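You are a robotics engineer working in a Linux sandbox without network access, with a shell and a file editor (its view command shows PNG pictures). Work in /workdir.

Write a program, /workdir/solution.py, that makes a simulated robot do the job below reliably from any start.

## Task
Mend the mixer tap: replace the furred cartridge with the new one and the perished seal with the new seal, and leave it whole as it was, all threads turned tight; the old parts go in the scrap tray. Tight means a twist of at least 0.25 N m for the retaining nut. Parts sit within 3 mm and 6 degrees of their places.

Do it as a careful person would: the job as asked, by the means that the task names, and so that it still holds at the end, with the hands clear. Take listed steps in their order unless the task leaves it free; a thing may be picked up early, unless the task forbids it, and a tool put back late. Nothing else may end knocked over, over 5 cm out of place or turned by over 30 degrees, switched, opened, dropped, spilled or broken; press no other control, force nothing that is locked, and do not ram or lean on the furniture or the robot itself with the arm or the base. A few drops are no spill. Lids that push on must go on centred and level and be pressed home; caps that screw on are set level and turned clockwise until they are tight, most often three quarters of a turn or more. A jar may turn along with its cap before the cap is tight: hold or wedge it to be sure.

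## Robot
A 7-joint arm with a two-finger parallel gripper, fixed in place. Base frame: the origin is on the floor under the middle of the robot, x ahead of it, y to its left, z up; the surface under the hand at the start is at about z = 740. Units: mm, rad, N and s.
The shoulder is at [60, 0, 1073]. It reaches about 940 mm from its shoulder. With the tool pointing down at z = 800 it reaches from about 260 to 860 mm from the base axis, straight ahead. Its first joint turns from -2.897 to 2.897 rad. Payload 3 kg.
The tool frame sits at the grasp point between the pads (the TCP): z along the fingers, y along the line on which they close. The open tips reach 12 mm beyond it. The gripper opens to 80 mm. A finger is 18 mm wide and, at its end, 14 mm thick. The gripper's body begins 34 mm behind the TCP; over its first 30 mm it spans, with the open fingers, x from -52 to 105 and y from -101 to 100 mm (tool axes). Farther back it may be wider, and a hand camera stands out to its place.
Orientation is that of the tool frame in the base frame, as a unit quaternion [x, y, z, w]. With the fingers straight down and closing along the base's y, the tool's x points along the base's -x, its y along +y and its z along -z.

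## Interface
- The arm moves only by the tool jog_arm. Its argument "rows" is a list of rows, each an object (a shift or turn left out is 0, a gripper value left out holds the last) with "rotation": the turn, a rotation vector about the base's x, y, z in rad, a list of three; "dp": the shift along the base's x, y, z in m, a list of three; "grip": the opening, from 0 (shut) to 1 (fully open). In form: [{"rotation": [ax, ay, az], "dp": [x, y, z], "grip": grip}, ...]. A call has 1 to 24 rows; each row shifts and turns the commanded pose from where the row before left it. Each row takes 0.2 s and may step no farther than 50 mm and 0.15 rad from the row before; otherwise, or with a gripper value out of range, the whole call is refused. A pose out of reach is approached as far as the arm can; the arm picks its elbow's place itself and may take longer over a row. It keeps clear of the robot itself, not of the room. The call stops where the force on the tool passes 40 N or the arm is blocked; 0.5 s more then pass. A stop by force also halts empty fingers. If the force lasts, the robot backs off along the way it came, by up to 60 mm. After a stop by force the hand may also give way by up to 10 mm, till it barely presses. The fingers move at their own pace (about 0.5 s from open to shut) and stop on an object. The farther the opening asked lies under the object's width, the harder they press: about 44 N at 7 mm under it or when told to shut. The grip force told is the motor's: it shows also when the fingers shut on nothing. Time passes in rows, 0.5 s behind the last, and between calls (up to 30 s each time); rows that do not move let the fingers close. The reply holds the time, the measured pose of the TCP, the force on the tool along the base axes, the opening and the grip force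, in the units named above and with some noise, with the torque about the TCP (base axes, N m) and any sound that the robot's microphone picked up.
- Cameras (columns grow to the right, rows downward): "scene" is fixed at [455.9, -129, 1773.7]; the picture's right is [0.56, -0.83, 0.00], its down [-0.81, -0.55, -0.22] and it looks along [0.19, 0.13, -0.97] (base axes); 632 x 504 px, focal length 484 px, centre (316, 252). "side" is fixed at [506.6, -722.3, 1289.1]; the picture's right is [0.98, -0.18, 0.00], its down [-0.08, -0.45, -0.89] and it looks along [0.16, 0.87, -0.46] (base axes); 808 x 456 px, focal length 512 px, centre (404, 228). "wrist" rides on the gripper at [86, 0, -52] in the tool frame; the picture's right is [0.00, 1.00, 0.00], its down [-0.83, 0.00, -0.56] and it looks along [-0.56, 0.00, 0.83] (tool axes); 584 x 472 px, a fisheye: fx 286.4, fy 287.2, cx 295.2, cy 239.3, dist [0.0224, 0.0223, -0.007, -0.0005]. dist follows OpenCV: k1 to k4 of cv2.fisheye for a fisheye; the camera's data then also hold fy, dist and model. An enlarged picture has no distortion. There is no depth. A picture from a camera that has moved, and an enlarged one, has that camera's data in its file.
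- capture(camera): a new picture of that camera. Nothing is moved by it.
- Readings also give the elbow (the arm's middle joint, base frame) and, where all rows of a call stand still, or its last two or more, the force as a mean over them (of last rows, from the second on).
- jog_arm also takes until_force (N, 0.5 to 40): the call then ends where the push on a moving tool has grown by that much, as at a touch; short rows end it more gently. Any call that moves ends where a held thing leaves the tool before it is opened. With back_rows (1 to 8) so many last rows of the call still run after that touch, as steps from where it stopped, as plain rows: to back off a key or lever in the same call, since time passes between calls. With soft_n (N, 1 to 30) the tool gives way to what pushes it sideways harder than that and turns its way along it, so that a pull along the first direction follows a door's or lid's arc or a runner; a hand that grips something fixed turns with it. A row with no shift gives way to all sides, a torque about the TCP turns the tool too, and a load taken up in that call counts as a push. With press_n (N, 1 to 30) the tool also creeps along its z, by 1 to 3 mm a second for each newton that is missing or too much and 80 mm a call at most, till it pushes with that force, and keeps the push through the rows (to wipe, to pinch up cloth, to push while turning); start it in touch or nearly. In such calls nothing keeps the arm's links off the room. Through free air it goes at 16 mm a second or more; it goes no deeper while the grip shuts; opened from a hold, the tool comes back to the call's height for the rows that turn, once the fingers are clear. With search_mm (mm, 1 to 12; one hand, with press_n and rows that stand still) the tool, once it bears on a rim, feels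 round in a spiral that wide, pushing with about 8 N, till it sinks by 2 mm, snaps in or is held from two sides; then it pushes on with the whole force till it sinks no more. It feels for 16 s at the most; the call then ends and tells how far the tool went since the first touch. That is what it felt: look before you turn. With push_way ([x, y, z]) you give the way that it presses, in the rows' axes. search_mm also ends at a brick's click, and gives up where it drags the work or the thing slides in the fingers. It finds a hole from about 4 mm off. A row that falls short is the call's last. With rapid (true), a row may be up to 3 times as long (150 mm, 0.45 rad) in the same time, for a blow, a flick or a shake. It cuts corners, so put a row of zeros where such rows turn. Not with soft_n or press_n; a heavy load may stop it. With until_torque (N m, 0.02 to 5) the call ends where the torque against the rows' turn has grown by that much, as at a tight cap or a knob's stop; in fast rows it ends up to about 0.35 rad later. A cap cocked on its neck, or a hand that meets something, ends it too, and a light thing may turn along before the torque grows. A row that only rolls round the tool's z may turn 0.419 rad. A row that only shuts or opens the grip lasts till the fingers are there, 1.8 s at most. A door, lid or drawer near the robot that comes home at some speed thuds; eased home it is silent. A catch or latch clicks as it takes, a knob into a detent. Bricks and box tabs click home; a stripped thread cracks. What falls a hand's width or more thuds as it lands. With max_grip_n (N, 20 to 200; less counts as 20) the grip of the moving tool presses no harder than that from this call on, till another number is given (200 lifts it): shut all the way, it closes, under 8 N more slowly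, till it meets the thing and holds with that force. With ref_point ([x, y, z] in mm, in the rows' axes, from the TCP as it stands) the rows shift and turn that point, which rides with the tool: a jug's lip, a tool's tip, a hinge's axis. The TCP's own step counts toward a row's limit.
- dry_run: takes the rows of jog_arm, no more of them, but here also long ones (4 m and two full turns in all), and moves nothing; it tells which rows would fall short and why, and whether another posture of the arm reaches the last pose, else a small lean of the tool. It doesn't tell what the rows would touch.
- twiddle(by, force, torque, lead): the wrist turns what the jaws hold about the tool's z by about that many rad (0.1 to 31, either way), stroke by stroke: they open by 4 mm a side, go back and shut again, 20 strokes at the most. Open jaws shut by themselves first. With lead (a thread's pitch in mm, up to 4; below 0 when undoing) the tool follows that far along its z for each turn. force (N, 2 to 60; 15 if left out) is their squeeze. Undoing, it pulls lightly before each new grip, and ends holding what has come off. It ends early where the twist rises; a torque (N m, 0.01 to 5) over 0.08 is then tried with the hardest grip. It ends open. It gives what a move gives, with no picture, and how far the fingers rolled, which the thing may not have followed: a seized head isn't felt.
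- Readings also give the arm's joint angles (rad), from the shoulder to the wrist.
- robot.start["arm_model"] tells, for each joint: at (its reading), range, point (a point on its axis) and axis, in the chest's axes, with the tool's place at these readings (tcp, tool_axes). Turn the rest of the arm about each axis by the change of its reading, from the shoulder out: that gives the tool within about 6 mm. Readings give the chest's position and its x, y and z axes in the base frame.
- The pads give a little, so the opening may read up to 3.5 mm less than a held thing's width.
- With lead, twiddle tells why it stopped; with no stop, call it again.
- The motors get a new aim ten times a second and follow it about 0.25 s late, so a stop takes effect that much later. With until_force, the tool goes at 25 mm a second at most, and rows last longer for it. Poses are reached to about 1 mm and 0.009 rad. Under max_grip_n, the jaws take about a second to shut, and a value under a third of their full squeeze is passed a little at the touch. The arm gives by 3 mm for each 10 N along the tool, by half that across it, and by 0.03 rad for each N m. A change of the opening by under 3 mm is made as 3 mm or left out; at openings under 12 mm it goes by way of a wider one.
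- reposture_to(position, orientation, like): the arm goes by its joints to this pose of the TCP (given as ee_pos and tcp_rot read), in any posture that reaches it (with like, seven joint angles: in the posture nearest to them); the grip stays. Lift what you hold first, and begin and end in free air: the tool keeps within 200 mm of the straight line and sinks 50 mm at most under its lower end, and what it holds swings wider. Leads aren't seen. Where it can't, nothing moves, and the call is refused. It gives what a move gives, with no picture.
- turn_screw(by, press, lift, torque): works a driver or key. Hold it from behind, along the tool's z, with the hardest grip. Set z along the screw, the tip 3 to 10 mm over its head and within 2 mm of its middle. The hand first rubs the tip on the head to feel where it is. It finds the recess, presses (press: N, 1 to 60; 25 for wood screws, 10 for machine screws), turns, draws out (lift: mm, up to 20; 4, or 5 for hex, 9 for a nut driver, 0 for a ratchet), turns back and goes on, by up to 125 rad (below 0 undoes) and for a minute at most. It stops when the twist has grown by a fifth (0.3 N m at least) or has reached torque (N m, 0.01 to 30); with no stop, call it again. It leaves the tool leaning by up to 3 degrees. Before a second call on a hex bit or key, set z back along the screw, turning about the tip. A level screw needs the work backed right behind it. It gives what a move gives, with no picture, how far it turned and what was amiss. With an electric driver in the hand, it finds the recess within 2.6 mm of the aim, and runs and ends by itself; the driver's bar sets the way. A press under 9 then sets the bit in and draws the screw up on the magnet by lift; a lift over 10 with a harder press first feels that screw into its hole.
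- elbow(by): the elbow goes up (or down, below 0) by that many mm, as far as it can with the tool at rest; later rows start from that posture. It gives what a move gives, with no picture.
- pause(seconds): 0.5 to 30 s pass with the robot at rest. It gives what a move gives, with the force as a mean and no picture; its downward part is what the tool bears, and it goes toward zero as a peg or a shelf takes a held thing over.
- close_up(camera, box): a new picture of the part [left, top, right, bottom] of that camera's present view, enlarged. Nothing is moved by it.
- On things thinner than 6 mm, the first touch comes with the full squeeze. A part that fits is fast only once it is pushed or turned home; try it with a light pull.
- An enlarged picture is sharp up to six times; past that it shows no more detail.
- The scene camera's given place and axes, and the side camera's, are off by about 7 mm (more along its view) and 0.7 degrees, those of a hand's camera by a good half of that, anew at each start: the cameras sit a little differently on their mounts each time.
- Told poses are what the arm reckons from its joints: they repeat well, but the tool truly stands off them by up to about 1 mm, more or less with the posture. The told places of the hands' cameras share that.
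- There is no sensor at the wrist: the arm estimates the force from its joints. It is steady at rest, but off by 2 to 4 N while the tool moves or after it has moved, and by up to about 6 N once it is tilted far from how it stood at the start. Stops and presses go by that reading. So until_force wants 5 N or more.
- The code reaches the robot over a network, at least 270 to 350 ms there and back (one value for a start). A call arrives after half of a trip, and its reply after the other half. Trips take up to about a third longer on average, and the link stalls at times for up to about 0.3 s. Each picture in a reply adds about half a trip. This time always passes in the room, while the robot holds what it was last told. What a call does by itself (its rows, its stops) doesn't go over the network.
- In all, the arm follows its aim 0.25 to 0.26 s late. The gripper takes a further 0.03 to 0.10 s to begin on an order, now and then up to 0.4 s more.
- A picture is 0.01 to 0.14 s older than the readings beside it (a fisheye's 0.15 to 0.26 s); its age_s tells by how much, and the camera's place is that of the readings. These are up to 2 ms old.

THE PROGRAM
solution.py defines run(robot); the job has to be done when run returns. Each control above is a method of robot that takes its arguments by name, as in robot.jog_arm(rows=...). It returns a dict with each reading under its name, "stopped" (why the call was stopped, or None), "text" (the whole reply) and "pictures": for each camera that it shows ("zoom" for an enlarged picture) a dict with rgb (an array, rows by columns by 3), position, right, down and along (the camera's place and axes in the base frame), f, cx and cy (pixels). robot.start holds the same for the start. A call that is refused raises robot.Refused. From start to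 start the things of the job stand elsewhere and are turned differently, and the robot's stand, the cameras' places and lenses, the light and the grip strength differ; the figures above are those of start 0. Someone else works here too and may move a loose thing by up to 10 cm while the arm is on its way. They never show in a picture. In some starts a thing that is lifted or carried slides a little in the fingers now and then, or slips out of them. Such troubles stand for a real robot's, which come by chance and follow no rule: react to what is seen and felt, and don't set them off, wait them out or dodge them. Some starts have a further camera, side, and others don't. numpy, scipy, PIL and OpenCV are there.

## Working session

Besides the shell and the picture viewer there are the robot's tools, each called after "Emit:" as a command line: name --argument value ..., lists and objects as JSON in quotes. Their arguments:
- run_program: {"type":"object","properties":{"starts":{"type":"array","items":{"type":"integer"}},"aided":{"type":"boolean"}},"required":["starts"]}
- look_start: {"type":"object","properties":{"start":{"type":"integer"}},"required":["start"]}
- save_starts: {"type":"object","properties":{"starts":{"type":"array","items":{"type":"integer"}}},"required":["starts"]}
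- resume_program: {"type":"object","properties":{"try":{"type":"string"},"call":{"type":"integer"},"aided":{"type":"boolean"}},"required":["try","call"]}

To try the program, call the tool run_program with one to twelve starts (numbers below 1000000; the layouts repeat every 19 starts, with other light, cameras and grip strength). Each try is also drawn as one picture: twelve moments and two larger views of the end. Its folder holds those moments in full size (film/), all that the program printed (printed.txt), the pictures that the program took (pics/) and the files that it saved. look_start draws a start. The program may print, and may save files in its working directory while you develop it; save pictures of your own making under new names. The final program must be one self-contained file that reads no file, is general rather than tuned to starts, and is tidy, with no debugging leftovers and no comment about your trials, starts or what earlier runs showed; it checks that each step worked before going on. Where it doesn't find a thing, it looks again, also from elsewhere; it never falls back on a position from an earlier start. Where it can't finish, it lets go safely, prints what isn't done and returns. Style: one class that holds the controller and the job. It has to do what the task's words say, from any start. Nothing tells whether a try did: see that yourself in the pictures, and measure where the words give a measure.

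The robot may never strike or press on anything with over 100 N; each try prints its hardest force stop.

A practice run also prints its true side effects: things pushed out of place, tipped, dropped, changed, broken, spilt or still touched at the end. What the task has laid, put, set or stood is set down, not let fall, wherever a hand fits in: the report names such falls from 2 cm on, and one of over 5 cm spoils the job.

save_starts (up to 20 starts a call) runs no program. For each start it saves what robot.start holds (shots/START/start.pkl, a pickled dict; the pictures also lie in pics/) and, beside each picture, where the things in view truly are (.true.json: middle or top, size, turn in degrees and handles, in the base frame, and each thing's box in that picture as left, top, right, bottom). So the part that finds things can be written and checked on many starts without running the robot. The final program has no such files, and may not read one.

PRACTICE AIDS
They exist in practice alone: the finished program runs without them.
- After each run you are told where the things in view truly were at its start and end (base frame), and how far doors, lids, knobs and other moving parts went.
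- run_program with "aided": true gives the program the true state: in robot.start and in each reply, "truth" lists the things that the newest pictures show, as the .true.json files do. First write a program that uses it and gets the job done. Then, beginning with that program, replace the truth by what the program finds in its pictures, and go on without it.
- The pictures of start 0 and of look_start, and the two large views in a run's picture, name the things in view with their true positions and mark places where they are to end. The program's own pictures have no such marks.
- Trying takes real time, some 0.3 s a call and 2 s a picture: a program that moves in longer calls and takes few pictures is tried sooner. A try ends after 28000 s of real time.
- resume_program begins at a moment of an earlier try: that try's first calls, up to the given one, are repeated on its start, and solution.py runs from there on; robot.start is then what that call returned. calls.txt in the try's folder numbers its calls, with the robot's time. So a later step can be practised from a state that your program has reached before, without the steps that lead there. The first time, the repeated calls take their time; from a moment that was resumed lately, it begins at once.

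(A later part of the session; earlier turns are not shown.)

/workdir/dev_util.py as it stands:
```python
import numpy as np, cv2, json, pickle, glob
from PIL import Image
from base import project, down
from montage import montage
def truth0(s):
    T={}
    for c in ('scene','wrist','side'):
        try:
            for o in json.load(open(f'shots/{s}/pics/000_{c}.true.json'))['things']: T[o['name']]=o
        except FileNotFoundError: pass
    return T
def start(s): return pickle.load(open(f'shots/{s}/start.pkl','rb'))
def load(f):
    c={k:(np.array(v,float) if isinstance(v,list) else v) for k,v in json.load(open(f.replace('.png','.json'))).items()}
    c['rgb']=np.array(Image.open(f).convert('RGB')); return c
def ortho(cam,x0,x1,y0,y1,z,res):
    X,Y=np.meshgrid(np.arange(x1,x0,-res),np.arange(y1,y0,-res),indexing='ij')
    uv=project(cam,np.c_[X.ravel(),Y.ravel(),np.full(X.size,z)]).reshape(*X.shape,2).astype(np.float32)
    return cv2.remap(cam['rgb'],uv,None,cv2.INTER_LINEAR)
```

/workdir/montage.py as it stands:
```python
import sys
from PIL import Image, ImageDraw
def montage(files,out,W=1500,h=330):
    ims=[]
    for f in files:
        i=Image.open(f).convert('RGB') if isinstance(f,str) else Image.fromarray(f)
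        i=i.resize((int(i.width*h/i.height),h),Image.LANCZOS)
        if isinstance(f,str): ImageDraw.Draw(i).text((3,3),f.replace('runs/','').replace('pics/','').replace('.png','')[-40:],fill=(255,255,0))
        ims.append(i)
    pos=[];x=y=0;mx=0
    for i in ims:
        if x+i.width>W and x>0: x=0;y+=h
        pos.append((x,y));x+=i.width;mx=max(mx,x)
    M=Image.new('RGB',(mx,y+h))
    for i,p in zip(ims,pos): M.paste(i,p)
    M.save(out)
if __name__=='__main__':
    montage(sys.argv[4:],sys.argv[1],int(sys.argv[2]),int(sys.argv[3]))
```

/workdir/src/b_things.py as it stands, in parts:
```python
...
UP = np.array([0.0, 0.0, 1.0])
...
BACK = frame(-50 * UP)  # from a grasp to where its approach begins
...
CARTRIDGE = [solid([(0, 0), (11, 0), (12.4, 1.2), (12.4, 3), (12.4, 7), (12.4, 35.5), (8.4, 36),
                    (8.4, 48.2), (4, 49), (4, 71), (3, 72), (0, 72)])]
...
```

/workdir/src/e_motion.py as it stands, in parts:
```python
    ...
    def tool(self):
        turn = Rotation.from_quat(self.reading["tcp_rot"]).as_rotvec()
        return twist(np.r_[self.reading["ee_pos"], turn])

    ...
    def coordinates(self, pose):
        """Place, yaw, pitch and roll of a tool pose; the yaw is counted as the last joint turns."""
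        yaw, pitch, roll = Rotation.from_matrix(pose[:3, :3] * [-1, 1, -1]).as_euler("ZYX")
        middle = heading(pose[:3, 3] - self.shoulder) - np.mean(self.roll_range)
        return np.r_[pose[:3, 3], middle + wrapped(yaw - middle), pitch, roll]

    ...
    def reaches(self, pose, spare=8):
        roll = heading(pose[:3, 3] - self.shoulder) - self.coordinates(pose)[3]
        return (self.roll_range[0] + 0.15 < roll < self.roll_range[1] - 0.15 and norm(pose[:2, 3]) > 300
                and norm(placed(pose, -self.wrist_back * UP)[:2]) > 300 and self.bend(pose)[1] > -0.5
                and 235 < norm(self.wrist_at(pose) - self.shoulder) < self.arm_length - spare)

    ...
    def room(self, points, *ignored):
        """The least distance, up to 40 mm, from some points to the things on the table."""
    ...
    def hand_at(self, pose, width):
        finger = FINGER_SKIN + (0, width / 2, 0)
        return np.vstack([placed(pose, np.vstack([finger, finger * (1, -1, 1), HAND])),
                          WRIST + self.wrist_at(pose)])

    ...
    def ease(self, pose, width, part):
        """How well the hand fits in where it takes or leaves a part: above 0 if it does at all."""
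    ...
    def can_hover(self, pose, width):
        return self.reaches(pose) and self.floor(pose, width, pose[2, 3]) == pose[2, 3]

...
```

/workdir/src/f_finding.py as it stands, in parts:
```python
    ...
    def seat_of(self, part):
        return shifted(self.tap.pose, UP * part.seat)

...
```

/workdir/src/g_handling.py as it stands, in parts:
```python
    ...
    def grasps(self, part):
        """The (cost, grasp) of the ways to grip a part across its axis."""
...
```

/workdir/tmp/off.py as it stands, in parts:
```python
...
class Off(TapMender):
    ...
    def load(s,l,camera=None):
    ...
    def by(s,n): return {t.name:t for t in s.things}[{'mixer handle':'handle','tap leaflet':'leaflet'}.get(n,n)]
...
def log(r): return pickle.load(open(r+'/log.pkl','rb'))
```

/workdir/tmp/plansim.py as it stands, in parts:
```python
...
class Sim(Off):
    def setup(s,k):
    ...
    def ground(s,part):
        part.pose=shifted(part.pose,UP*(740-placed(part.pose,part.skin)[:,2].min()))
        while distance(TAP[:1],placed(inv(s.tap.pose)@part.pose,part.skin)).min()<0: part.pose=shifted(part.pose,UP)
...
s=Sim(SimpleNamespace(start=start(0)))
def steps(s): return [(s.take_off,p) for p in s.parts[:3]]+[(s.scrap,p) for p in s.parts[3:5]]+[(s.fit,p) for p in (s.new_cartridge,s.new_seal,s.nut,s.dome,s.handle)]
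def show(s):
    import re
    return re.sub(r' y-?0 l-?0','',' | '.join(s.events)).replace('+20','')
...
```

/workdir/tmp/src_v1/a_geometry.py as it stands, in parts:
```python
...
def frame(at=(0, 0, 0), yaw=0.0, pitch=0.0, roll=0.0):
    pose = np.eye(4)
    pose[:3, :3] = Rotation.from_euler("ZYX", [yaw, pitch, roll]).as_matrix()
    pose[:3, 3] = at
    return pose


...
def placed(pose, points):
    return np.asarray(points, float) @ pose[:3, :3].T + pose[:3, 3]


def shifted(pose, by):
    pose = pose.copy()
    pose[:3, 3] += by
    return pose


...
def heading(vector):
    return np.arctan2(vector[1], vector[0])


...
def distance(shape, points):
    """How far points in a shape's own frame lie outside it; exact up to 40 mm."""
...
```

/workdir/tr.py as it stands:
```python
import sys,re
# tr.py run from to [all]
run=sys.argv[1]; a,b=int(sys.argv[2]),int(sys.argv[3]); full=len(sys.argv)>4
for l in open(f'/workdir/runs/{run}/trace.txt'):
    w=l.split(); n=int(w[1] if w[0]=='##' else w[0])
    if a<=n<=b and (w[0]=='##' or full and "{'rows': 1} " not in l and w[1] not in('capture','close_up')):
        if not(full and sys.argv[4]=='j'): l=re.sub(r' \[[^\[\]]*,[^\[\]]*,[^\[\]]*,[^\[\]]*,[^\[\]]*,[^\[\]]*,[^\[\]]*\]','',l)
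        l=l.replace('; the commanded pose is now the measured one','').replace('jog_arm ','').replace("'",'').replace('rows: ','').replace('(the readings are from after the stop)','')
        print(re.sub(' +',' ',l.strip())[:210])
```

```bash
cd /workdir; cat > tmp/cover.py <<'E'
from plansim import *
seed,N=int(sys.argv[1]),int(sys.argv[2]); only=sys.argv[3:] 
for i in range(seed,seed+N):
    rng=np.random.default_rng(i); k=int(rng.integers(19)); s.setup(k); j=int(rng.choice([5,5,6,7,8,9,9,4,3,0])); f,p=steps(s)[j]
    for n,pose in pickle.load(open(f'tmp/st{k}.pkl','rb'))[j].items(): s.by(n).pose=pose
    tilts=np.round([r[2,2] for r in p.rests],2); tl=rng.choice(np.unique(tilts))
    if p.shape is CARTRIDGE: tl=0
    while 1:
        xy=(rng.uniform(-170,70),rng.uniform(-120,120),0); r=p.rests[rng.choice(np.nonzero(tilts==tl)[0])]
        p.pose=shifted(r,placed(s.tap.pose,xy)); s.ground(p)
        if s.room(placed(p.pose,p.skin),p)>-0.3 and (p.pose[2,3]-r[2,3]<741 or abs(xy[0])<55 and abs(xy[1])<79): break
    d=f"{i} L{k} {f.__name__} {p.name} t{np.degrees(np.arccos(tl)):.0f} {np.round(xy[:2])} h{np.degrees(heading(r[:,2 if p.round else 0])):.0f}"
    t0=time.time()
    try: f(p); ok='ok'
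    except (RuntimeError,AssertionError) as e: ok='FAIL '+str(e)
    print(d,ok,f'{time.time()-t0:.0f}s',show(s),flush=True)
E
export OMP_NUM_THREADS=1; (python3 tmp/plansim.py $(seq 1 18) > tmp/ps.txt 2>&1; python3 tmp/cover.py 0 60 > tmp/c1.txt 2>&1 & python3 tmp/cover.py 60 60 > tmp/c2.txt 2>&1 ) > /dev/null 2>&1 &
```

```text
(no output)
```

Emit:
run_program --starts '[10,12,15,7,16,17,18,4]' --aided true

```text
start 10: the program ran to its end; ended at 843 s after 309 calls; force stops 0; side effects: none; picture: runs/023_start10/film.png
truly, at the start (base frame, mm): new cartridge middle [738.0, 31.0, 776.0], turned 130.0 degrees; new seal middle [711.0, -101.0, 765.0], turned -75.0 degrees; trim dome middle [738.0, 140.0, 873.0], turned -90.0 degrees; mixer handle middle [709.0, 140.0, 902.0], turned -90.0 degrees; scrap top [689.0, 365.0, 744.0], turned -74.0 degrees
truly, at the end (base frame, mm): new cartridge middle [738.0, 139.0, 870.0], turned 60.0 degrees; new seal middle [737.0, 139.0, 872.0], turned -74.0 degrees; trim dome middle [738.0, 140.0, 873.0], turned -90.0 degrees; mixer handle middle [709.0, 140.0, 902.0], turned -90.0 degrees; furred cartridge middle [694.0, 349.0, 780.0], turned -104.0 degrees; perished seal middle [683.0, 383.0, 746.0], turned -134.0 degrees; scrap top [690.0, 366.0, 744.0], turned -74.0 degrees; scrap tray middle [690.0, 366.0, 754.0], turned -74.0 degrees
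Looking for the new cartridge.
Setback: the retaining nut has slid too far in the fingers.
The tap is mended.

start 12: the program ran to its end; ended at 784 s after 277 calls; force stops 0; side effects: none; picture: runs/023_start12/film.png
truly, at the start (base frame, mm): new cartridge middle [773.0, 12.0, 776.0], turned 78.0 degrees; new seal middle [787.0, -163.0, 765.0], turned -82.0 degrees; trim dome middle [788.0, 140.0, 873.0], turned -90.0 degrees; mixer handle middle [759.0, 140.0, 902.0], turned -90.0 degrees; scrap top [680.0, 292.0, 744.0], turned -62.0 degrees
truly, at the end (base frame, mm): new cartridge middle [787.0, 140.0, 870.0], turned 20.0 degrees; new seal middle [787.0, 140.0, 872.0], turned -81.0 degrees; trim dome middle [788.0, 140.0, 873.0], turned -90.0 degrees; mixer handle middle [759.0, 140.0, 902.0], turned -90.0 degrees; furred cartridge middle [672.0, 308.0, 780.0], turned -92.0 degrees; perished seal middle [688.0, 277.0, 746.0], turned -122.0 degrees; scrap top [681.0, 292.0, 744.0], turned -62.0 degrees; scrap tray middle [681.0, 292.0, 754.0], turned -62.0 degrees
Looking for the new cartridge.
The tap is mended.

start 15: the program ran to its end; ended at 869 s after 318 calls; force stops 0; side effects: none; picture: runs/023_start15/film.png
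truly, at the start (base frame, mm): new cartridge middle [859.0, -23.0, 776.0], turned 24.0 degrees; new seal middle [732.0, -131.0, 765.0], turned -77.0 degrees; trim dome middle [738.0, 140.0, 873.0], turned -90.0 degrees; mixer handle middle [709.0, 140.0, 902.0], turned -90.0 degrees; scrap top [628.0, 323.0, 744.0], turned -74.0 degrees
truly, at the end (base frame, mm): new cartridge middle [738.0, 141.0, 870.0], turned 27.0 degrees; new seal middle [738.0, 141.0, 872.0], turned -76.0 degrees; trim dome middle [738.0, 140.0, 873.0], turned -76.0 degrees; mixer handle middle [709.0, 140.0, 902.0], turned -90.0 degrees; furred cartridge middle [621.0, 340.0, 780.0], turned -104.0 degrees; perished seal middle [633.0, 306.0, 746.0], turned -134.0 degrees; scrap top [628.0, 323.0, 744.0], turned -74.0 degrees; scrap tray middle [628.0, 323.0, 754.0], turned -74.0 degrees
Looking for the new cartridge.
Setback: the retaining nut slipped out of the fingers.
Looking for the retaining nut.
Setback: the fingers missed the retaining nut.
Looking for the retaining nut.
The tap is mended.

start 7: the program ran to its end; ended at 334 s after 113 calls; force stops 0; side effects: none; picture: runs/023_start7/film.png
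truly, at the start (base frame, mm): new cartridge middle [745.0, -160.0, 776.0], turned 80.0 degrees; new seal middle [543.0, -220.0, 765.0], turned -114.0 degrees; trim dome middle [688.0, 40.0, 873.0], turned -90.0 degrees; mixer handle middle [659.0, 40.0, 902.0], turned -90.0 degrees; scrap top [638.0, 278.0, 744.0], turned -113.0 degrees; spares block middle [555.0, -195.0, 753.0], turned -114.0 degrees
truly, at the end (base frame, mm): new cartridge middle [745.0, -160.0, 776.0], turned 80.0 degrees; new seal middle [546.0, -222.0, 765.0], turned -114.0 degrees; trim dome middle [688.0, 40.0, 873.0], turned -90.0 degrees; mixer handle middle [569.0, 104.0, 747.0], turned -111.0 degrees; furred cartridge middle [688.0, 40.0, 870.0], turned -90.0 degrees; scrap top [638.0, 278.0, 744.0], turned -113.0 degrees; spares block middle [558.0, -196.0, 753.0], turned -114.0 degrees
Looking for the new cartridge.
Setback: the handle slipped out of the fingers.
Looking for the handle.
Looking for the handle.
Setback: the hand can't get at the handle.
Setback: the hand can't get at the handle.
Setback: the hand can't get at the handle.
Setback: the hand can't get at the handle.
Setback: the hand can't get at the handle.
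Setback: the hand can't get at the handle.
Setback: the hand can't get at the handle.
Not done: take off the handle, take off the trim dome, take off the retaining nut, scrap the perished seal, scrap the furred cartridge, fit the new cartridge, fit the new seal, fit the retaining nut, tighten the retaining nut, fit the trim dome, fit the handle, check the scrap tray.

start 16: the program ran to its end; ended at 786 s after 280 calls; force stops 0; side effects: none; picture: runs/023_start16/film.png
truly, at the start (base frame, mm): new cartridge middle [789.0, -127.0, 776.0], turned -63.0 degrees; new seal middle [663.0, -205.0, 765.0], turned -75.0 degrees; trim dome middle [788.0, 90.0, 873.0], turned -90.0 degrees; mixer handle middle [759.0, 90.0, 902.0], turned -90.0 degrees; scrap top [801.0, 299.0, 744.0], turned -94.0 degrees
truly, at the end (base frame, mm): new cartridge middle [788.0, 89.0, 870.0], turned -53.0 degrees; new seal middle [788.0, 89.0, 872.0], turned -76.0 degrees; trim dome middle [788.0, 90.0, 873.0], turned -90.0 degrees; mixer handle middle [759.0, 90.0, 902.0], turned -90.0 degrees; furred cartridge middle [799.0, 262.0, 780.0], turned -94.0 degrees; perished seal middle [805.0, 296.0, 746.0], turned -95.0 degrees; scrap top [801.0, 296.0, 744.0], turned -94.0 degrees
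Looking for the new cartridge.
The tap is mended.

start 17: the program ran to its end; ended at 1065 s after 345 calls; force stops 0; side effects: none; picture: runs/023_start17/film.png
truly, at the start (base frame, mm): new cartridge middle [539.0, 142.0, 776.0], turned 51.0 degrees; new seal middle [659.0, -208.0, 765.0], turned -72.0 degrees; trim dome middle [688.0, 40.0, 873.0], turned -90.0 degrees; mixer handle middle [659.0, 40.0, 902.0], turned -90.0 degrees; scrap top [699.0, 315.0, 744.0], turned -111.0 degrees
truly, at the end (base frame, mm): new cartridge middle [688.0, 40.0, 870.0], turned 68.0 degrees; new seal middle [689.0, 40.0, 872.0], turned -73.0 degrees; trim dome middle [688.0, 40.0, 873.0], turned -90.0 degrees; mixer handle middle [659.0, 40.0, 902.0], turned -90.0 degrees; furred cartridge middle [706.0, 331.0, 757.0], turned 69.0 degrees; perished seal middle [693.0, 301.0, 746.0], turned -27.0 degrees; scrap top [701.0, 315.0, 744.0], turned -111.0 degrees; scrap tray middle [701.0, 315.0, 754.0], turned -111.0 degrees
Looking for the new cartridge.
Setback: the retaining nut slipped out of the fingers.
Looking for the retaining nut.
Setback: the furred cartridge slipped out of the fingers.
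Looking for the furred cartridge.
Setback: the retaining nut has slid too far in the fingers.
The tap is mended.

start 18: the program ran to its end; ended at 803 s after 300 calls; force stops 0; side effects: none; picture: runs/023_start18/film.png
truly, at the start (base frame, mm): new cartridge middle [697.0, 34.0, 776.0], turned -33.0 degrees; new seal middle [827.0, -168.0, 765.0], turned -56.0 degrees; trim dome middle [788.0, 140.0, 873.0], turned -90.0 degrees; mixer handle middle [759.0, 140.0, 902.0], turned -90.0 degrees; scrap top [736.0, 327.0, 744.0], turned -60.0 degrees
truly, at the end (base frame, mm): new cartridge middle [788.0, 140.0, 870.0], turned -93.0 degrees; new seal middle [787.0, 140.0, 872.0], turned -55.0 degrees; trim dome middle [788.0, 140.0, 873.0], turned -90.0 degrees; mixer handle middle [759.0, 140.0, 902.0], turned -90.0 degrees; furred cartridge middle [745.0, 313.0, 780.0], turned -90.0 degrees; perished seal middle [725.0, 349.0, 746.0], turned -121.0 degrees; scrap top [737.0, 329.0, 744.0], turned -60.0 degrees
Looking for the new cartridge.
Setback: the retaining nut has slid too far in the fingers.
The tap is mended.

start 4: the program ran to its end; ended at 842 s after 305 calls; force stops 0; side effects: none; picture: runs/023_start4/film.png
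truly, at the start (base frame, mm): new cartridge middle [719.0, -293.0, 776.0], turned 151.0 degrees; new seal middle [649.0, -326.0, 765.0], turned -82.0 degrees; trim dome middle [688.0, -10.0, 873.0], turned -90.0 degrees; mixer handle middle [659.0, -10.0, 902.0], turned -90.0 degrees; scrap top [631.0, 231.0, 744.0], turned -78.0 degrees
truly, at the end (base frame, mm): new cartridge middle [689.0, -10.0, 870.0], turned 152.0 degrees; new seal middle [689.0, -10.0, 872.0], turned -78.0 degrees; trim dome middle [688.0, -10.0, 873.0], turned -90.0 degrees; mixer handle middle [659.0, -10.0, 902.0], turned -90.0 degrees; furred cartridge middle [636.0, 214.0, 780.0], turned -78.0 degrees; perished seal middle [630.0, 251.0, 746.0], turned -138.0 degrees; scrap top [633.0, 233.0, 744.0], turned -78.0 degrees; scrap tray middle [633.0, 233.0, 754.0], turned -78.0 degrees
Looking for the new cartridge.
Setback: the retaining nut has slid too far in the fingers.
The tap is mended.
```

```bash
cd /workdir; grep -E 'FAIL|!|push|drag|Error' tmp/ps.txt | cut -c1-500; wc -l tmp/ps.txt tmp/c?.txt
```

```text
   18 tmp/ps.txt
   59 tmp/c1.txt
   57 tmp/c2.txt
  134 total
```

```bash
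cd /workdir; for r in 10 17 18 4; do grep -B3 'slid too far' runs/023_start$r/trace.txt | grep '## .*hold' | cut -c1-150; done; grep -E 'take retaining' runs/023_start4/trace.txt; python3 tr.py 023_start7 44 88 a; cat tmp/c?.txt | grep -c ' ok'; cat tmp/c?.txt | grep -E 'FAIL|Error' | cut -c1-260
```

```text
## 211 74 hold retaining nut [738.6 141.3 923. ] tilt 1 ERR [0.6 0.3 1. ] 0 0.84 [-0.1  0.9  0.7]
## 246 99 hold retaining nut [686.9  42.  923. ] tilt 0 ERR [-1.1  1.   1. ] 0 0.86 [-0.1  0.4  0.1]
## 204 84 hold retaining nut [788.9 140.6 922.2] tilt 0 ERR [0.9 0.6 0.2] 1 0.85 [-0.1  0.6  0. ]
## 209 70 hold retaining nut [688.3  -9.2 922.3] tilt 1 ERR [1.3 0.8 1.3] 0 0.86 [0.1 0.5 0.1]
## 80 44 take retaining nut [689.1  -9.4 870.8] tilt 0 [689.   -9.3 877.2] [0. 0.] 58.5
## 199 69 take retaining nut [470.7 -30.2 750.9] tilt 0 [470.5 -30.3 757.3] [ 0. -0.] 58.5
## 224 76 take retaining nut [407.  270.1 750.8] tilt 1 [406.9 270.  757.2] [0. 1.] 58.5
44 {3} 117.3 [658.0, 41.5, 967.0] [0.1, -0.1, -1.2] 59.0
45 {6} 119.4 [694.6, 41.7, 957.8] [-0.4, -2.1, -1.2] 59.0
46 {11, until_force: 7} 122.5 [687.2, 41.5, 908.2] [-0.7, -2.2, 0.2] 59.0
47 {3} 124.1 [686.9, 41.4, 907.8] [-1.2, -2.0, -0.9] 38.6 pop
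48 {5} 126.0 [686.7, 41.3, 920.0] [-0.1, -0.6, -2.7] 38.6
49 {3} 127.5 [686.7, 41.5, 947.8] [-0.2, -1.0, -1.8] 38.6
## 49 44 set down handle [658.7 41.6 942. ] tilt 0 [474.2 139. 759.8] [ 0. -4.]
50 {24} 131.5 [578.0, 91.2, 882.8] [0.8, -2.6, -0.4] 0.0 thud stopped in row 14: the held thing left the tool
## 50 45 SETBACK the handle slipped out of the fingers
51 {3} 133.2 [578.3, 91.4, 883.2] [0.9, -2.7, -0.1] 12.0
52 {12} 136.8 [449.3, 70.3, 1085.0] [0.7, -0.2, -0.2] 12.0
55 {16} 165.7 [518.4, -173.4, 854.9] [-0.7, -1.0, -0.9] 12.0
## 57 76 examine handle [ 515.2 -184.1 750.6] tilt 61 ERR [ -53.8 -288.1 3.6] 13 0.71
58 {13} 179.2 [518.7, -173.2, 855.3] [-0.9, -0.5, 0.2] 12.0
## 60 86 examine handle [ 519.5 -164. 759.4] tilt 65 ERR [ -49.5 -268. 12.4] 13 0.46
## 60 86 examined handle [ 521.2 -185.2 740.7] tilt 62 ERR [ -47.8 -289.2 -6.3] 13 0.57
## 60 86 push handle [ 521.2 -185.2 740.7] tilt 62 [ 556.5 -177.2 765.7] [60. 0.] [-38.6 16.6 -0. ]
61 {3} 192.1 [518.7, -173.2, 855.4] [-1.0, -0.6, 0.2] 0.0
62 {21} 197.4 [556.1, -177.9, 816.1] [0.7, -1.5, -0.3] 0.0
63 {11, until_force: 7} 200.4 [556.6, -177.4, 766.2] [0.2, -1.3, 1.0] 0.0
64 {11, until_force: 9} 203.4 [518.0, -161.0, 766.6] [1.6, -0.7, -0.4] 0.0
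65 {5} 205.3 [556.3, -177.9, 766.1] [-0.8, -0.8, -0.2] 0.0
66 {4} 207.0 [555.9, -178.1, 815.8] [0.5, -1.4, -1.8] 0.0
67 {20} 212.1 [378.9, -133.5, 1086.1] [0.2, -1.9, -2.0] 0.0
70 {13} 219.6 [514.9, -186.0, 855.5] [0.7, -1.2, -0.3] 0.0
## 72 99 examine handle [ 517.8 -185.1 751.3] tilt 60 ERR [ -51.2 -289.1 4.3] 13 0.7
73 {13} 235.1 [515.2, -186.9, 855.6] [-0.1, -0.7, 1.4] 0.0
## 75 110 examine handle [ 518.9 -167.5 754.6] tilt 63 ERR [ -50.1 -271.5 7.6] 13 0.5
## 75 110 examined handle [ 523.4 -188.7 739.9] tilt 61 ERR [ -45.6 -292.7 -7.1] 13 0.66
## 75 113 SETBACK the hand cant get at the handle
76 {3} 251.9 [515.2, -186.8, 855.7] [-0.1, -0.4, 1.4] 12.0
77 {8} 254.5 [523.1, -188.9, 840.5] [-1.1, 1.0, -0.5] 12.0
## 79 113 confirm handle [ 524.4 -179.1 739.9] tilt 65 ERR [ -44.6 -283.1 -7.1] 13 0.48
80 {13} 259.9 [523.1, -188.5, 840.5] [0.1, -1.0, -0.8] 12.0
## 82 114 confirm handle [ 526.8 -181. 740. ] tilt 59 ERR [ -42.2 -285. -7. ] 13 0.8
## 82 116 SETBACK the hand cant get at the handle
83 {13} 267.1 [526.7, -180.4, 841.1] [-1.1, -2.6, 0.3] 12.0
## 85 116 confirm handle [ 527.2 -173.1 740. ] tilt 64 ERR [ -41.8 -277.1 -7. ] 13 0.45
86 {13} 272.7 [526.7, -180.4, 840.7] [0.8, 0.1, -0.7] 12.0
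## 88 117 confirm handle [ 528.6 -177.6 740. ] tilt 59 ERR [ -40.4 -281.6 -7. ] 13 0.79
## 88 119 SETBACK the hand cant get at the handle
77
8 L13 fit retaining nut t180 [-94.  69.] h0 FAIL the retaining nut could not be gripped the right way 27s nut y-45 l15 w38>478,-190 y60 l15 | nut y0 l-1 w38>478,-190 y0 l-1 | nut y0 l-1 w38>478,-190 y0 l-1 | nut y0 l-1 w38>478,-190 y0 l-1 | nut y0 l-1 w38>478,
9 L8 scrap perished seal t0 [-101.   25.] h0 FAIL the hand can't get at the perished seal 5s 
10 L14 take_off handle t180 [ 48. -66.] h176 FAIL the hand can't get at the handle 5s push y30 l17 [ 50. -29.]
14 L2 scrap perished seal t0 [-83.  49.] h0 FAIL the hand can't get at the perished seal 6s 
17 L14 scrap perished seal t0 [-131.   14.] h0 FAIL the hand can't get at the perished seal 9s 
18 L16 fit retaining nut t180 [-103. -100.] h0 FAIL the retaining nut could not be gripped the right way 21s nut y60 l1 w38>468,-190 y0 l1 | nut y-0 l-1 w38>468,-190 y0 l-1 | nut y0 l-1 w38>468,-190 y0 l-1 | nut y0 l-1 w38>468,-190 y0 l-1 | nut y0 l-1 w38>468,
19 L11 fit trim dome t90 [-95.  52.] h-16 FAIL the trim dome could not be gripped the right way 13s dome y164 l-48! w47 drag21>489,-170 y-0 l-48 | dome y-0 l-2 w47>487,-170 y-0 l-2 | dome y-0 l-2 w47>487,-170 y-0 l-2 | dome y-0 l-2 w47>487,-170 y-0 l-2 | dome 
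20 L16 fit new seal t0 [-45. -22.] h0 FAIL the hand can't get at the new seal 6s 
26 L16 fit trim dome t90 [-154.   51.] h78 FAIL the trim dome could not be gripped the right way 14s dome y78 l-26 w47>513,50 y0 l-26 | dome y0 l-3 w47>509,50 y0 l-3 | dome y0 l-3 w47>509,50 y0 l-3 | dome y0 l-3 w47>509,50 y0 l-3 | dome y0 l-3 w47>509,50 y0 l-
28 L12 scrap perished seal t0 [42. 64.] h0 FAIL the hand can't get at the perished seal 3s 
29 L17 fit new cartridge t90 [-45. -56.] h180 FAIL the hand can't get at the new cartridge 9s push y90 l32 [ 72. -41.]
32 L16 fit new cartridge t90 [-26.  99.] h-169 FAIL the hand can't get at the new cartridge 5s push y-90 l-0 [ 29. -16.]
33 L16 fit trim dome t90 [ 48. -59.] h-157 FAIL the hand can't get at the trim dome 2s 
40 L10 scrap furred cartridge t90 [  56. -106.] h-113 FAIL the hand can't get at the furred cartridge 8s push y120 l17 [17. 29.]
41 L12 take_off handle t14 [-89. -17.] h-56 FAIL the hand can't get at the handle 9s 
42 L1 scrap furred cartridge t90 [36. 47.] h158 FAIL the hand can't get at the furred cartridge 12s push y120 l-46 [ 29. -16.]
44 L12 fit new cartridge t90 [-89.  43.] h56 FAIL the hand can't get at the new cartridge 6s 
46 L9 take_off handle t180 [  21. -107.] h176 FAIL the hand can't get at the handle 5s 
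48 L2 fit retaining nut t90 [-47.  47.] h-160 FAIL the hand can't get at the retaining nut 3s 
49 L0 fit retaining nut t0 [-76.  30.] h0 FAIL the hand can't get at the retaining nut 10s 
53 L14 fit new cartridge t90 [-91. 104.] h-101 FAIL the hand can't get at the new cartridge 21s push y-60 l17 [-16. -29.] | push y120 l-23 [  0. -33.]
60 L3 fit retaining nut t90 [-93.  43.] h-160 FAIL the hand can't get at the retaining nut 3s 
62 L8 fit handle t62 [ 17. -51.] h176 FAIL the hand can't get at the handle 4s push y-90 l-63 [ 3. 42.]
70 L12 fit retaining nut t180 [-120. -119.] h0 FAIL the retaining nut could not be gripped the right way 34s nut y30 l1 w38>468,280 y0 l1 | nut y0 l-1 w38>468,280 y0 l-1 | nut y0 l-1 w38>468,280 y0 l-1 | nut y0 l-1 w38>468,280 y0 l-1 | nut y0 l-1 w38>468,280 y
74 L3 scrap perished seal t0 [-45.  42.] h0 FAIL the hand can't get at the perished seal 5s 
76 L10 scrap perished seal t0 [-96.  15.] h0 FAIL the hand can't get at the perished seal 8s 
77 L1 scrap furred cartridge t90 [-111.  -40.] h-169 FAIL the hand can't get at the furred cartridge 8s 
78 L13 fit trim dome t180 [-81.  17.] h0 FAIL the hand can't get at the trim dome 12s 
79 L2 take_off handle t14 [  52. -111.] h24 FAIL the hand can't get at the handle 5s push y-30 l0 [ 0. 33.]
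81 L1 fit trim dome t180 [49. 27.] h0 FAIL the hand can't get at the trim dome 10s 
83 L14 fit retaining nut t90 [-19. -46.] h0 FAIL the hand can't get at the retaining nut 3s 
88 L9 fit new seal t0 [-1. 45.] h0 FAIL the hand can't get at the new seal 5s 
90 L12 fit retaining nut t180 [-46. -20.] h0 FAIL the hand can't get at the retaining nut 11s 
94 L0 fit new seal t0 [19. 53.] h0 FAIL the hand can't get at the new seal 5s 
96 L15 scrap furred cartridge t90 [-42.  44.] h0 FAIL the hand can't get at the furred cartridge 7s 
102 L8 fit new cartridge t90 [ 28. -49.] h-158 FAIL the hand can't get at the new cartridge 19s push y90 l32 [33.  0.] | push y0 l-23 [17. 29.]
103 L10 fit retaining nut t180 [-126.   86.] h0 FAIL the retaining nut could not be gripped the right way 21s nut y-45 l1 w38>498,-140 y0 l1 | nut y-0 l-1 w38>498,-140 y0 l-1 | nut y-0 l-1 w38>498,-140 y0 l-1 | nut y0 l-1 w38>498,-140 y0 l-1 | nut y0 l-1 w38>4
108 L0 scrap perished seal t0 [-86. -62.] h0 FAIL the hand can't get at the perished seal 4s 
114 L3 scrap furred cartridge t90 [-24.  35.] h-135 FAIL the hand can't get at the furred cartridge 8s 
115 L11 scrap furred cartridge t90 [-39.  77.] h-146 FAIL the hand can't get at the furred cartridge 8s push y-90 l17 [83.  0.] | push y-60 l32 [33.  0.]
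```

```bash
cd /workdir; cat tmp/c?.txt | grep ' ok' | grep -E 'fit (retaining nut|trim dome) t(90|180)|handle t180' | cut -c1-250 | head -14; cat > tmp/dbg.py <<'E'
import sys; i=sys.argv[1]; sys.argv=[0,i,1]
exec(open('tmp/cover.py').read().replace("try: f(p); ok='ok'","try: ok=''"))
import collections
C=collections.Counter(); good=[]
for c,g in sorted(s.grasps(p),key=lambda e:e[0]):
    hand=placed(inv(p.pose),s.hand_at(g.pose,g.width+3))
    r='self' if distance(p.shape,hand).min()<=.3 else 'reach' if not s.reaches(g.pose) else 'ease' if s.ease(g.pose,g.opening,p)<=0 else 'ease20' if s.ease(g.pose@frame(-20*UP),g.opening,p)<=0 else 'hover' if not s.can_hover(g.pose@BACK,g.opening) else 'ok'
    C[r]+=1
    if r=='ok': good.append(g)
print(C,[s.tag(g.pose) for g in good[::max(1,len(good)//12)]])
E
for i in 108 18 26 88; do python3 tmp/dbg.py $i; done
cat > tmp/d2.py <<'E'
from off import *
l=[l for l in log('runs/023_start4') if l['n']==209][0]; v=m.load(l); p=m.nut
seat=frame(m.seat_of(p)[:3,3],heading((m.tool@m.hold)[:,0])); g=seat@inv(m.hold); print(m.hold,g,m.ease(g,48,p),m.coordinates(m.tool))
E
python3 tmp/d2.py
```

```text
22 L14 fit retaining nut t90 [-149.   37.] h60 ok 7s nut y-120 l35 w38>628,-34 y-60 l-55 | nut y-45 l0 w38>FIT y-45 l0
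27 L0 fit handle t180 [-141.  -42.] h112 ok 12s hand y-68 l-15 w39>479,280 y0 l-15 | hand y0 l29! w39>449,280 y0 l-76 swing z766 | hand y0 l-1 w39>FIT y0 l-14
38 L4 fit trim dome t180 [  54. -111.] h0 ok 13s dome y45 l38 w47>417,270 y-0 l-52 | dome y-0 l35! w47>408,270 y-0 l-55 | dome w47>FIT
39 L18 fit handle t180 [-137.  -46.] h-168 ok 4s hand y12 l29! w39 drag15>519,-120 y0 l-76 swing z766 | hand y0 l9 w39>FIT y-0 l-5
52 L18 fit handle t180 [ -45. -118.] h-160 ok 8s hand y20 l29! w39>519,-120 y0 l-76 swing z766 | hand y0 l9 w39>FIT y-0 l-5
58 L9 fit retaining nut t90 [-112.  -70.] h-60 ok 6s nut y-60 l-58 w38+10>506,-143 y60 l32 | nut w38>FIT
66 L17 take_off handle t180 [-152.   30.] h-112 ok 4s hand y68 l33 w39 drag15>420,320 y0 l-71 swing z767 | hand y0 l-1 w39>495,-80 y0 l-1
67 L14 fit trim dome t90 [-47. -49.] h31 ok 10s dome y31 l34 w47>417,-302 y-120 l34 | dome y-120 l-53 w47>416,-303 y-120 l37 | dome y-45 l0 w47>FIT y-45 l-0
68 L9 fit trim dome t90 [-127.  -81.] h63 ok 9s dome y63 l6 w47>508,-120 y60 l6 | dome y60 l-53 w47>508,-120 y60 l37 | dome w47>FIT
86 L18 fit handle t180 [-138.  -23.] h-16 ok 11s hand y-16 l6 w39 drag15>467,216 y-60 l6 | hand y-60 l-42 w39>482,190 y-60 l62 swing z765 | hand y120 l9 w39>FIT y-0 l-5
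87 L11 fit handle t180 [-129.   -5.] h-80 ok 11s hand y-80 l33 w39 drag15>447,266 y-60 l33 | hand y-60 l-47 w39>459,235 y-30 l57 swing z764 | hand y150 l9 w39>FIT y-0 l-5
89 L16 fit handle t180 [-127.   -1.] h-88 ok 11s hand y-88 l33 w39 drag15>447,266 y-60 l33 | hand y-60 l-42 w39>458,236 y-30 l62 swing z765 | hand y150 l9 w39>FIT y-0 l-5
95 L8 fit handle t180 [-116.  -29.] h-32 ok 11s hand y-32 l29! w39 drag21>407,-276 y60 l29 | hand y60 l-47 w39>419,-245 y30 l57 swing z764 | hand y-150 l9 w39>FIT y0 l-5
97 L2 fit handle t180 [-127.   59.] h64 ok 4s hand y64 l-42 w39>458,236 y-30 l62 swing z765 | hand y150 l9 w39>FIT y0 l-5
108 L0 scrap perished seal t0 [-86. -62.] h0  0s 
Counter({'ease': 504, 'reach': 72}) []
18 L16 fit retaining nut t180 [-103. -100.] h0  0s 
Counter({'ease': 594, 'ok': 192, 'reach': 152, 'ease20': 12, 'hover': 10}) [' y45 l1', ' y75 l-6', ' y-60 l-10', ' y90 l-6', ' y45 l20', ' y90 l15', ' y75 l20', ' y-105 l-29', ' y-90 l-33', ' y135 l33', ' y135 l33', ' y30 l24']
26 L16 fit trim dome t90 [-154.   51.] h78  0s 
Counter({'reach': 48, 'ease': 44, 'ok': 6}) [' y78 l-21', ' y78 l-26', ' y78 l-21', ' y78 l-30', ' y78 l-26', ' y78 l-30']
88 L9 fit new seal t0 [-1. 45.] h0  0s 
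Counter({'ease': 430, 'reach': 194}) []
[[-1.   0.  -0.  -0.9]
 [ 0.   1.  -0.   0.1]
 [ 0.  -0.  -1.  16.3]
 [ 0.   0.   0.   1. ]] [[ -1.   -0.    0.  688.1]
 [ -0.    1.   -0.   -9.7]
 [ -0.   -0.   -1.  876.7]
 [  0.    0.    0.    1. ]] -1 [687.2  -9.8 928.6   0.    0.   -0. ]
```

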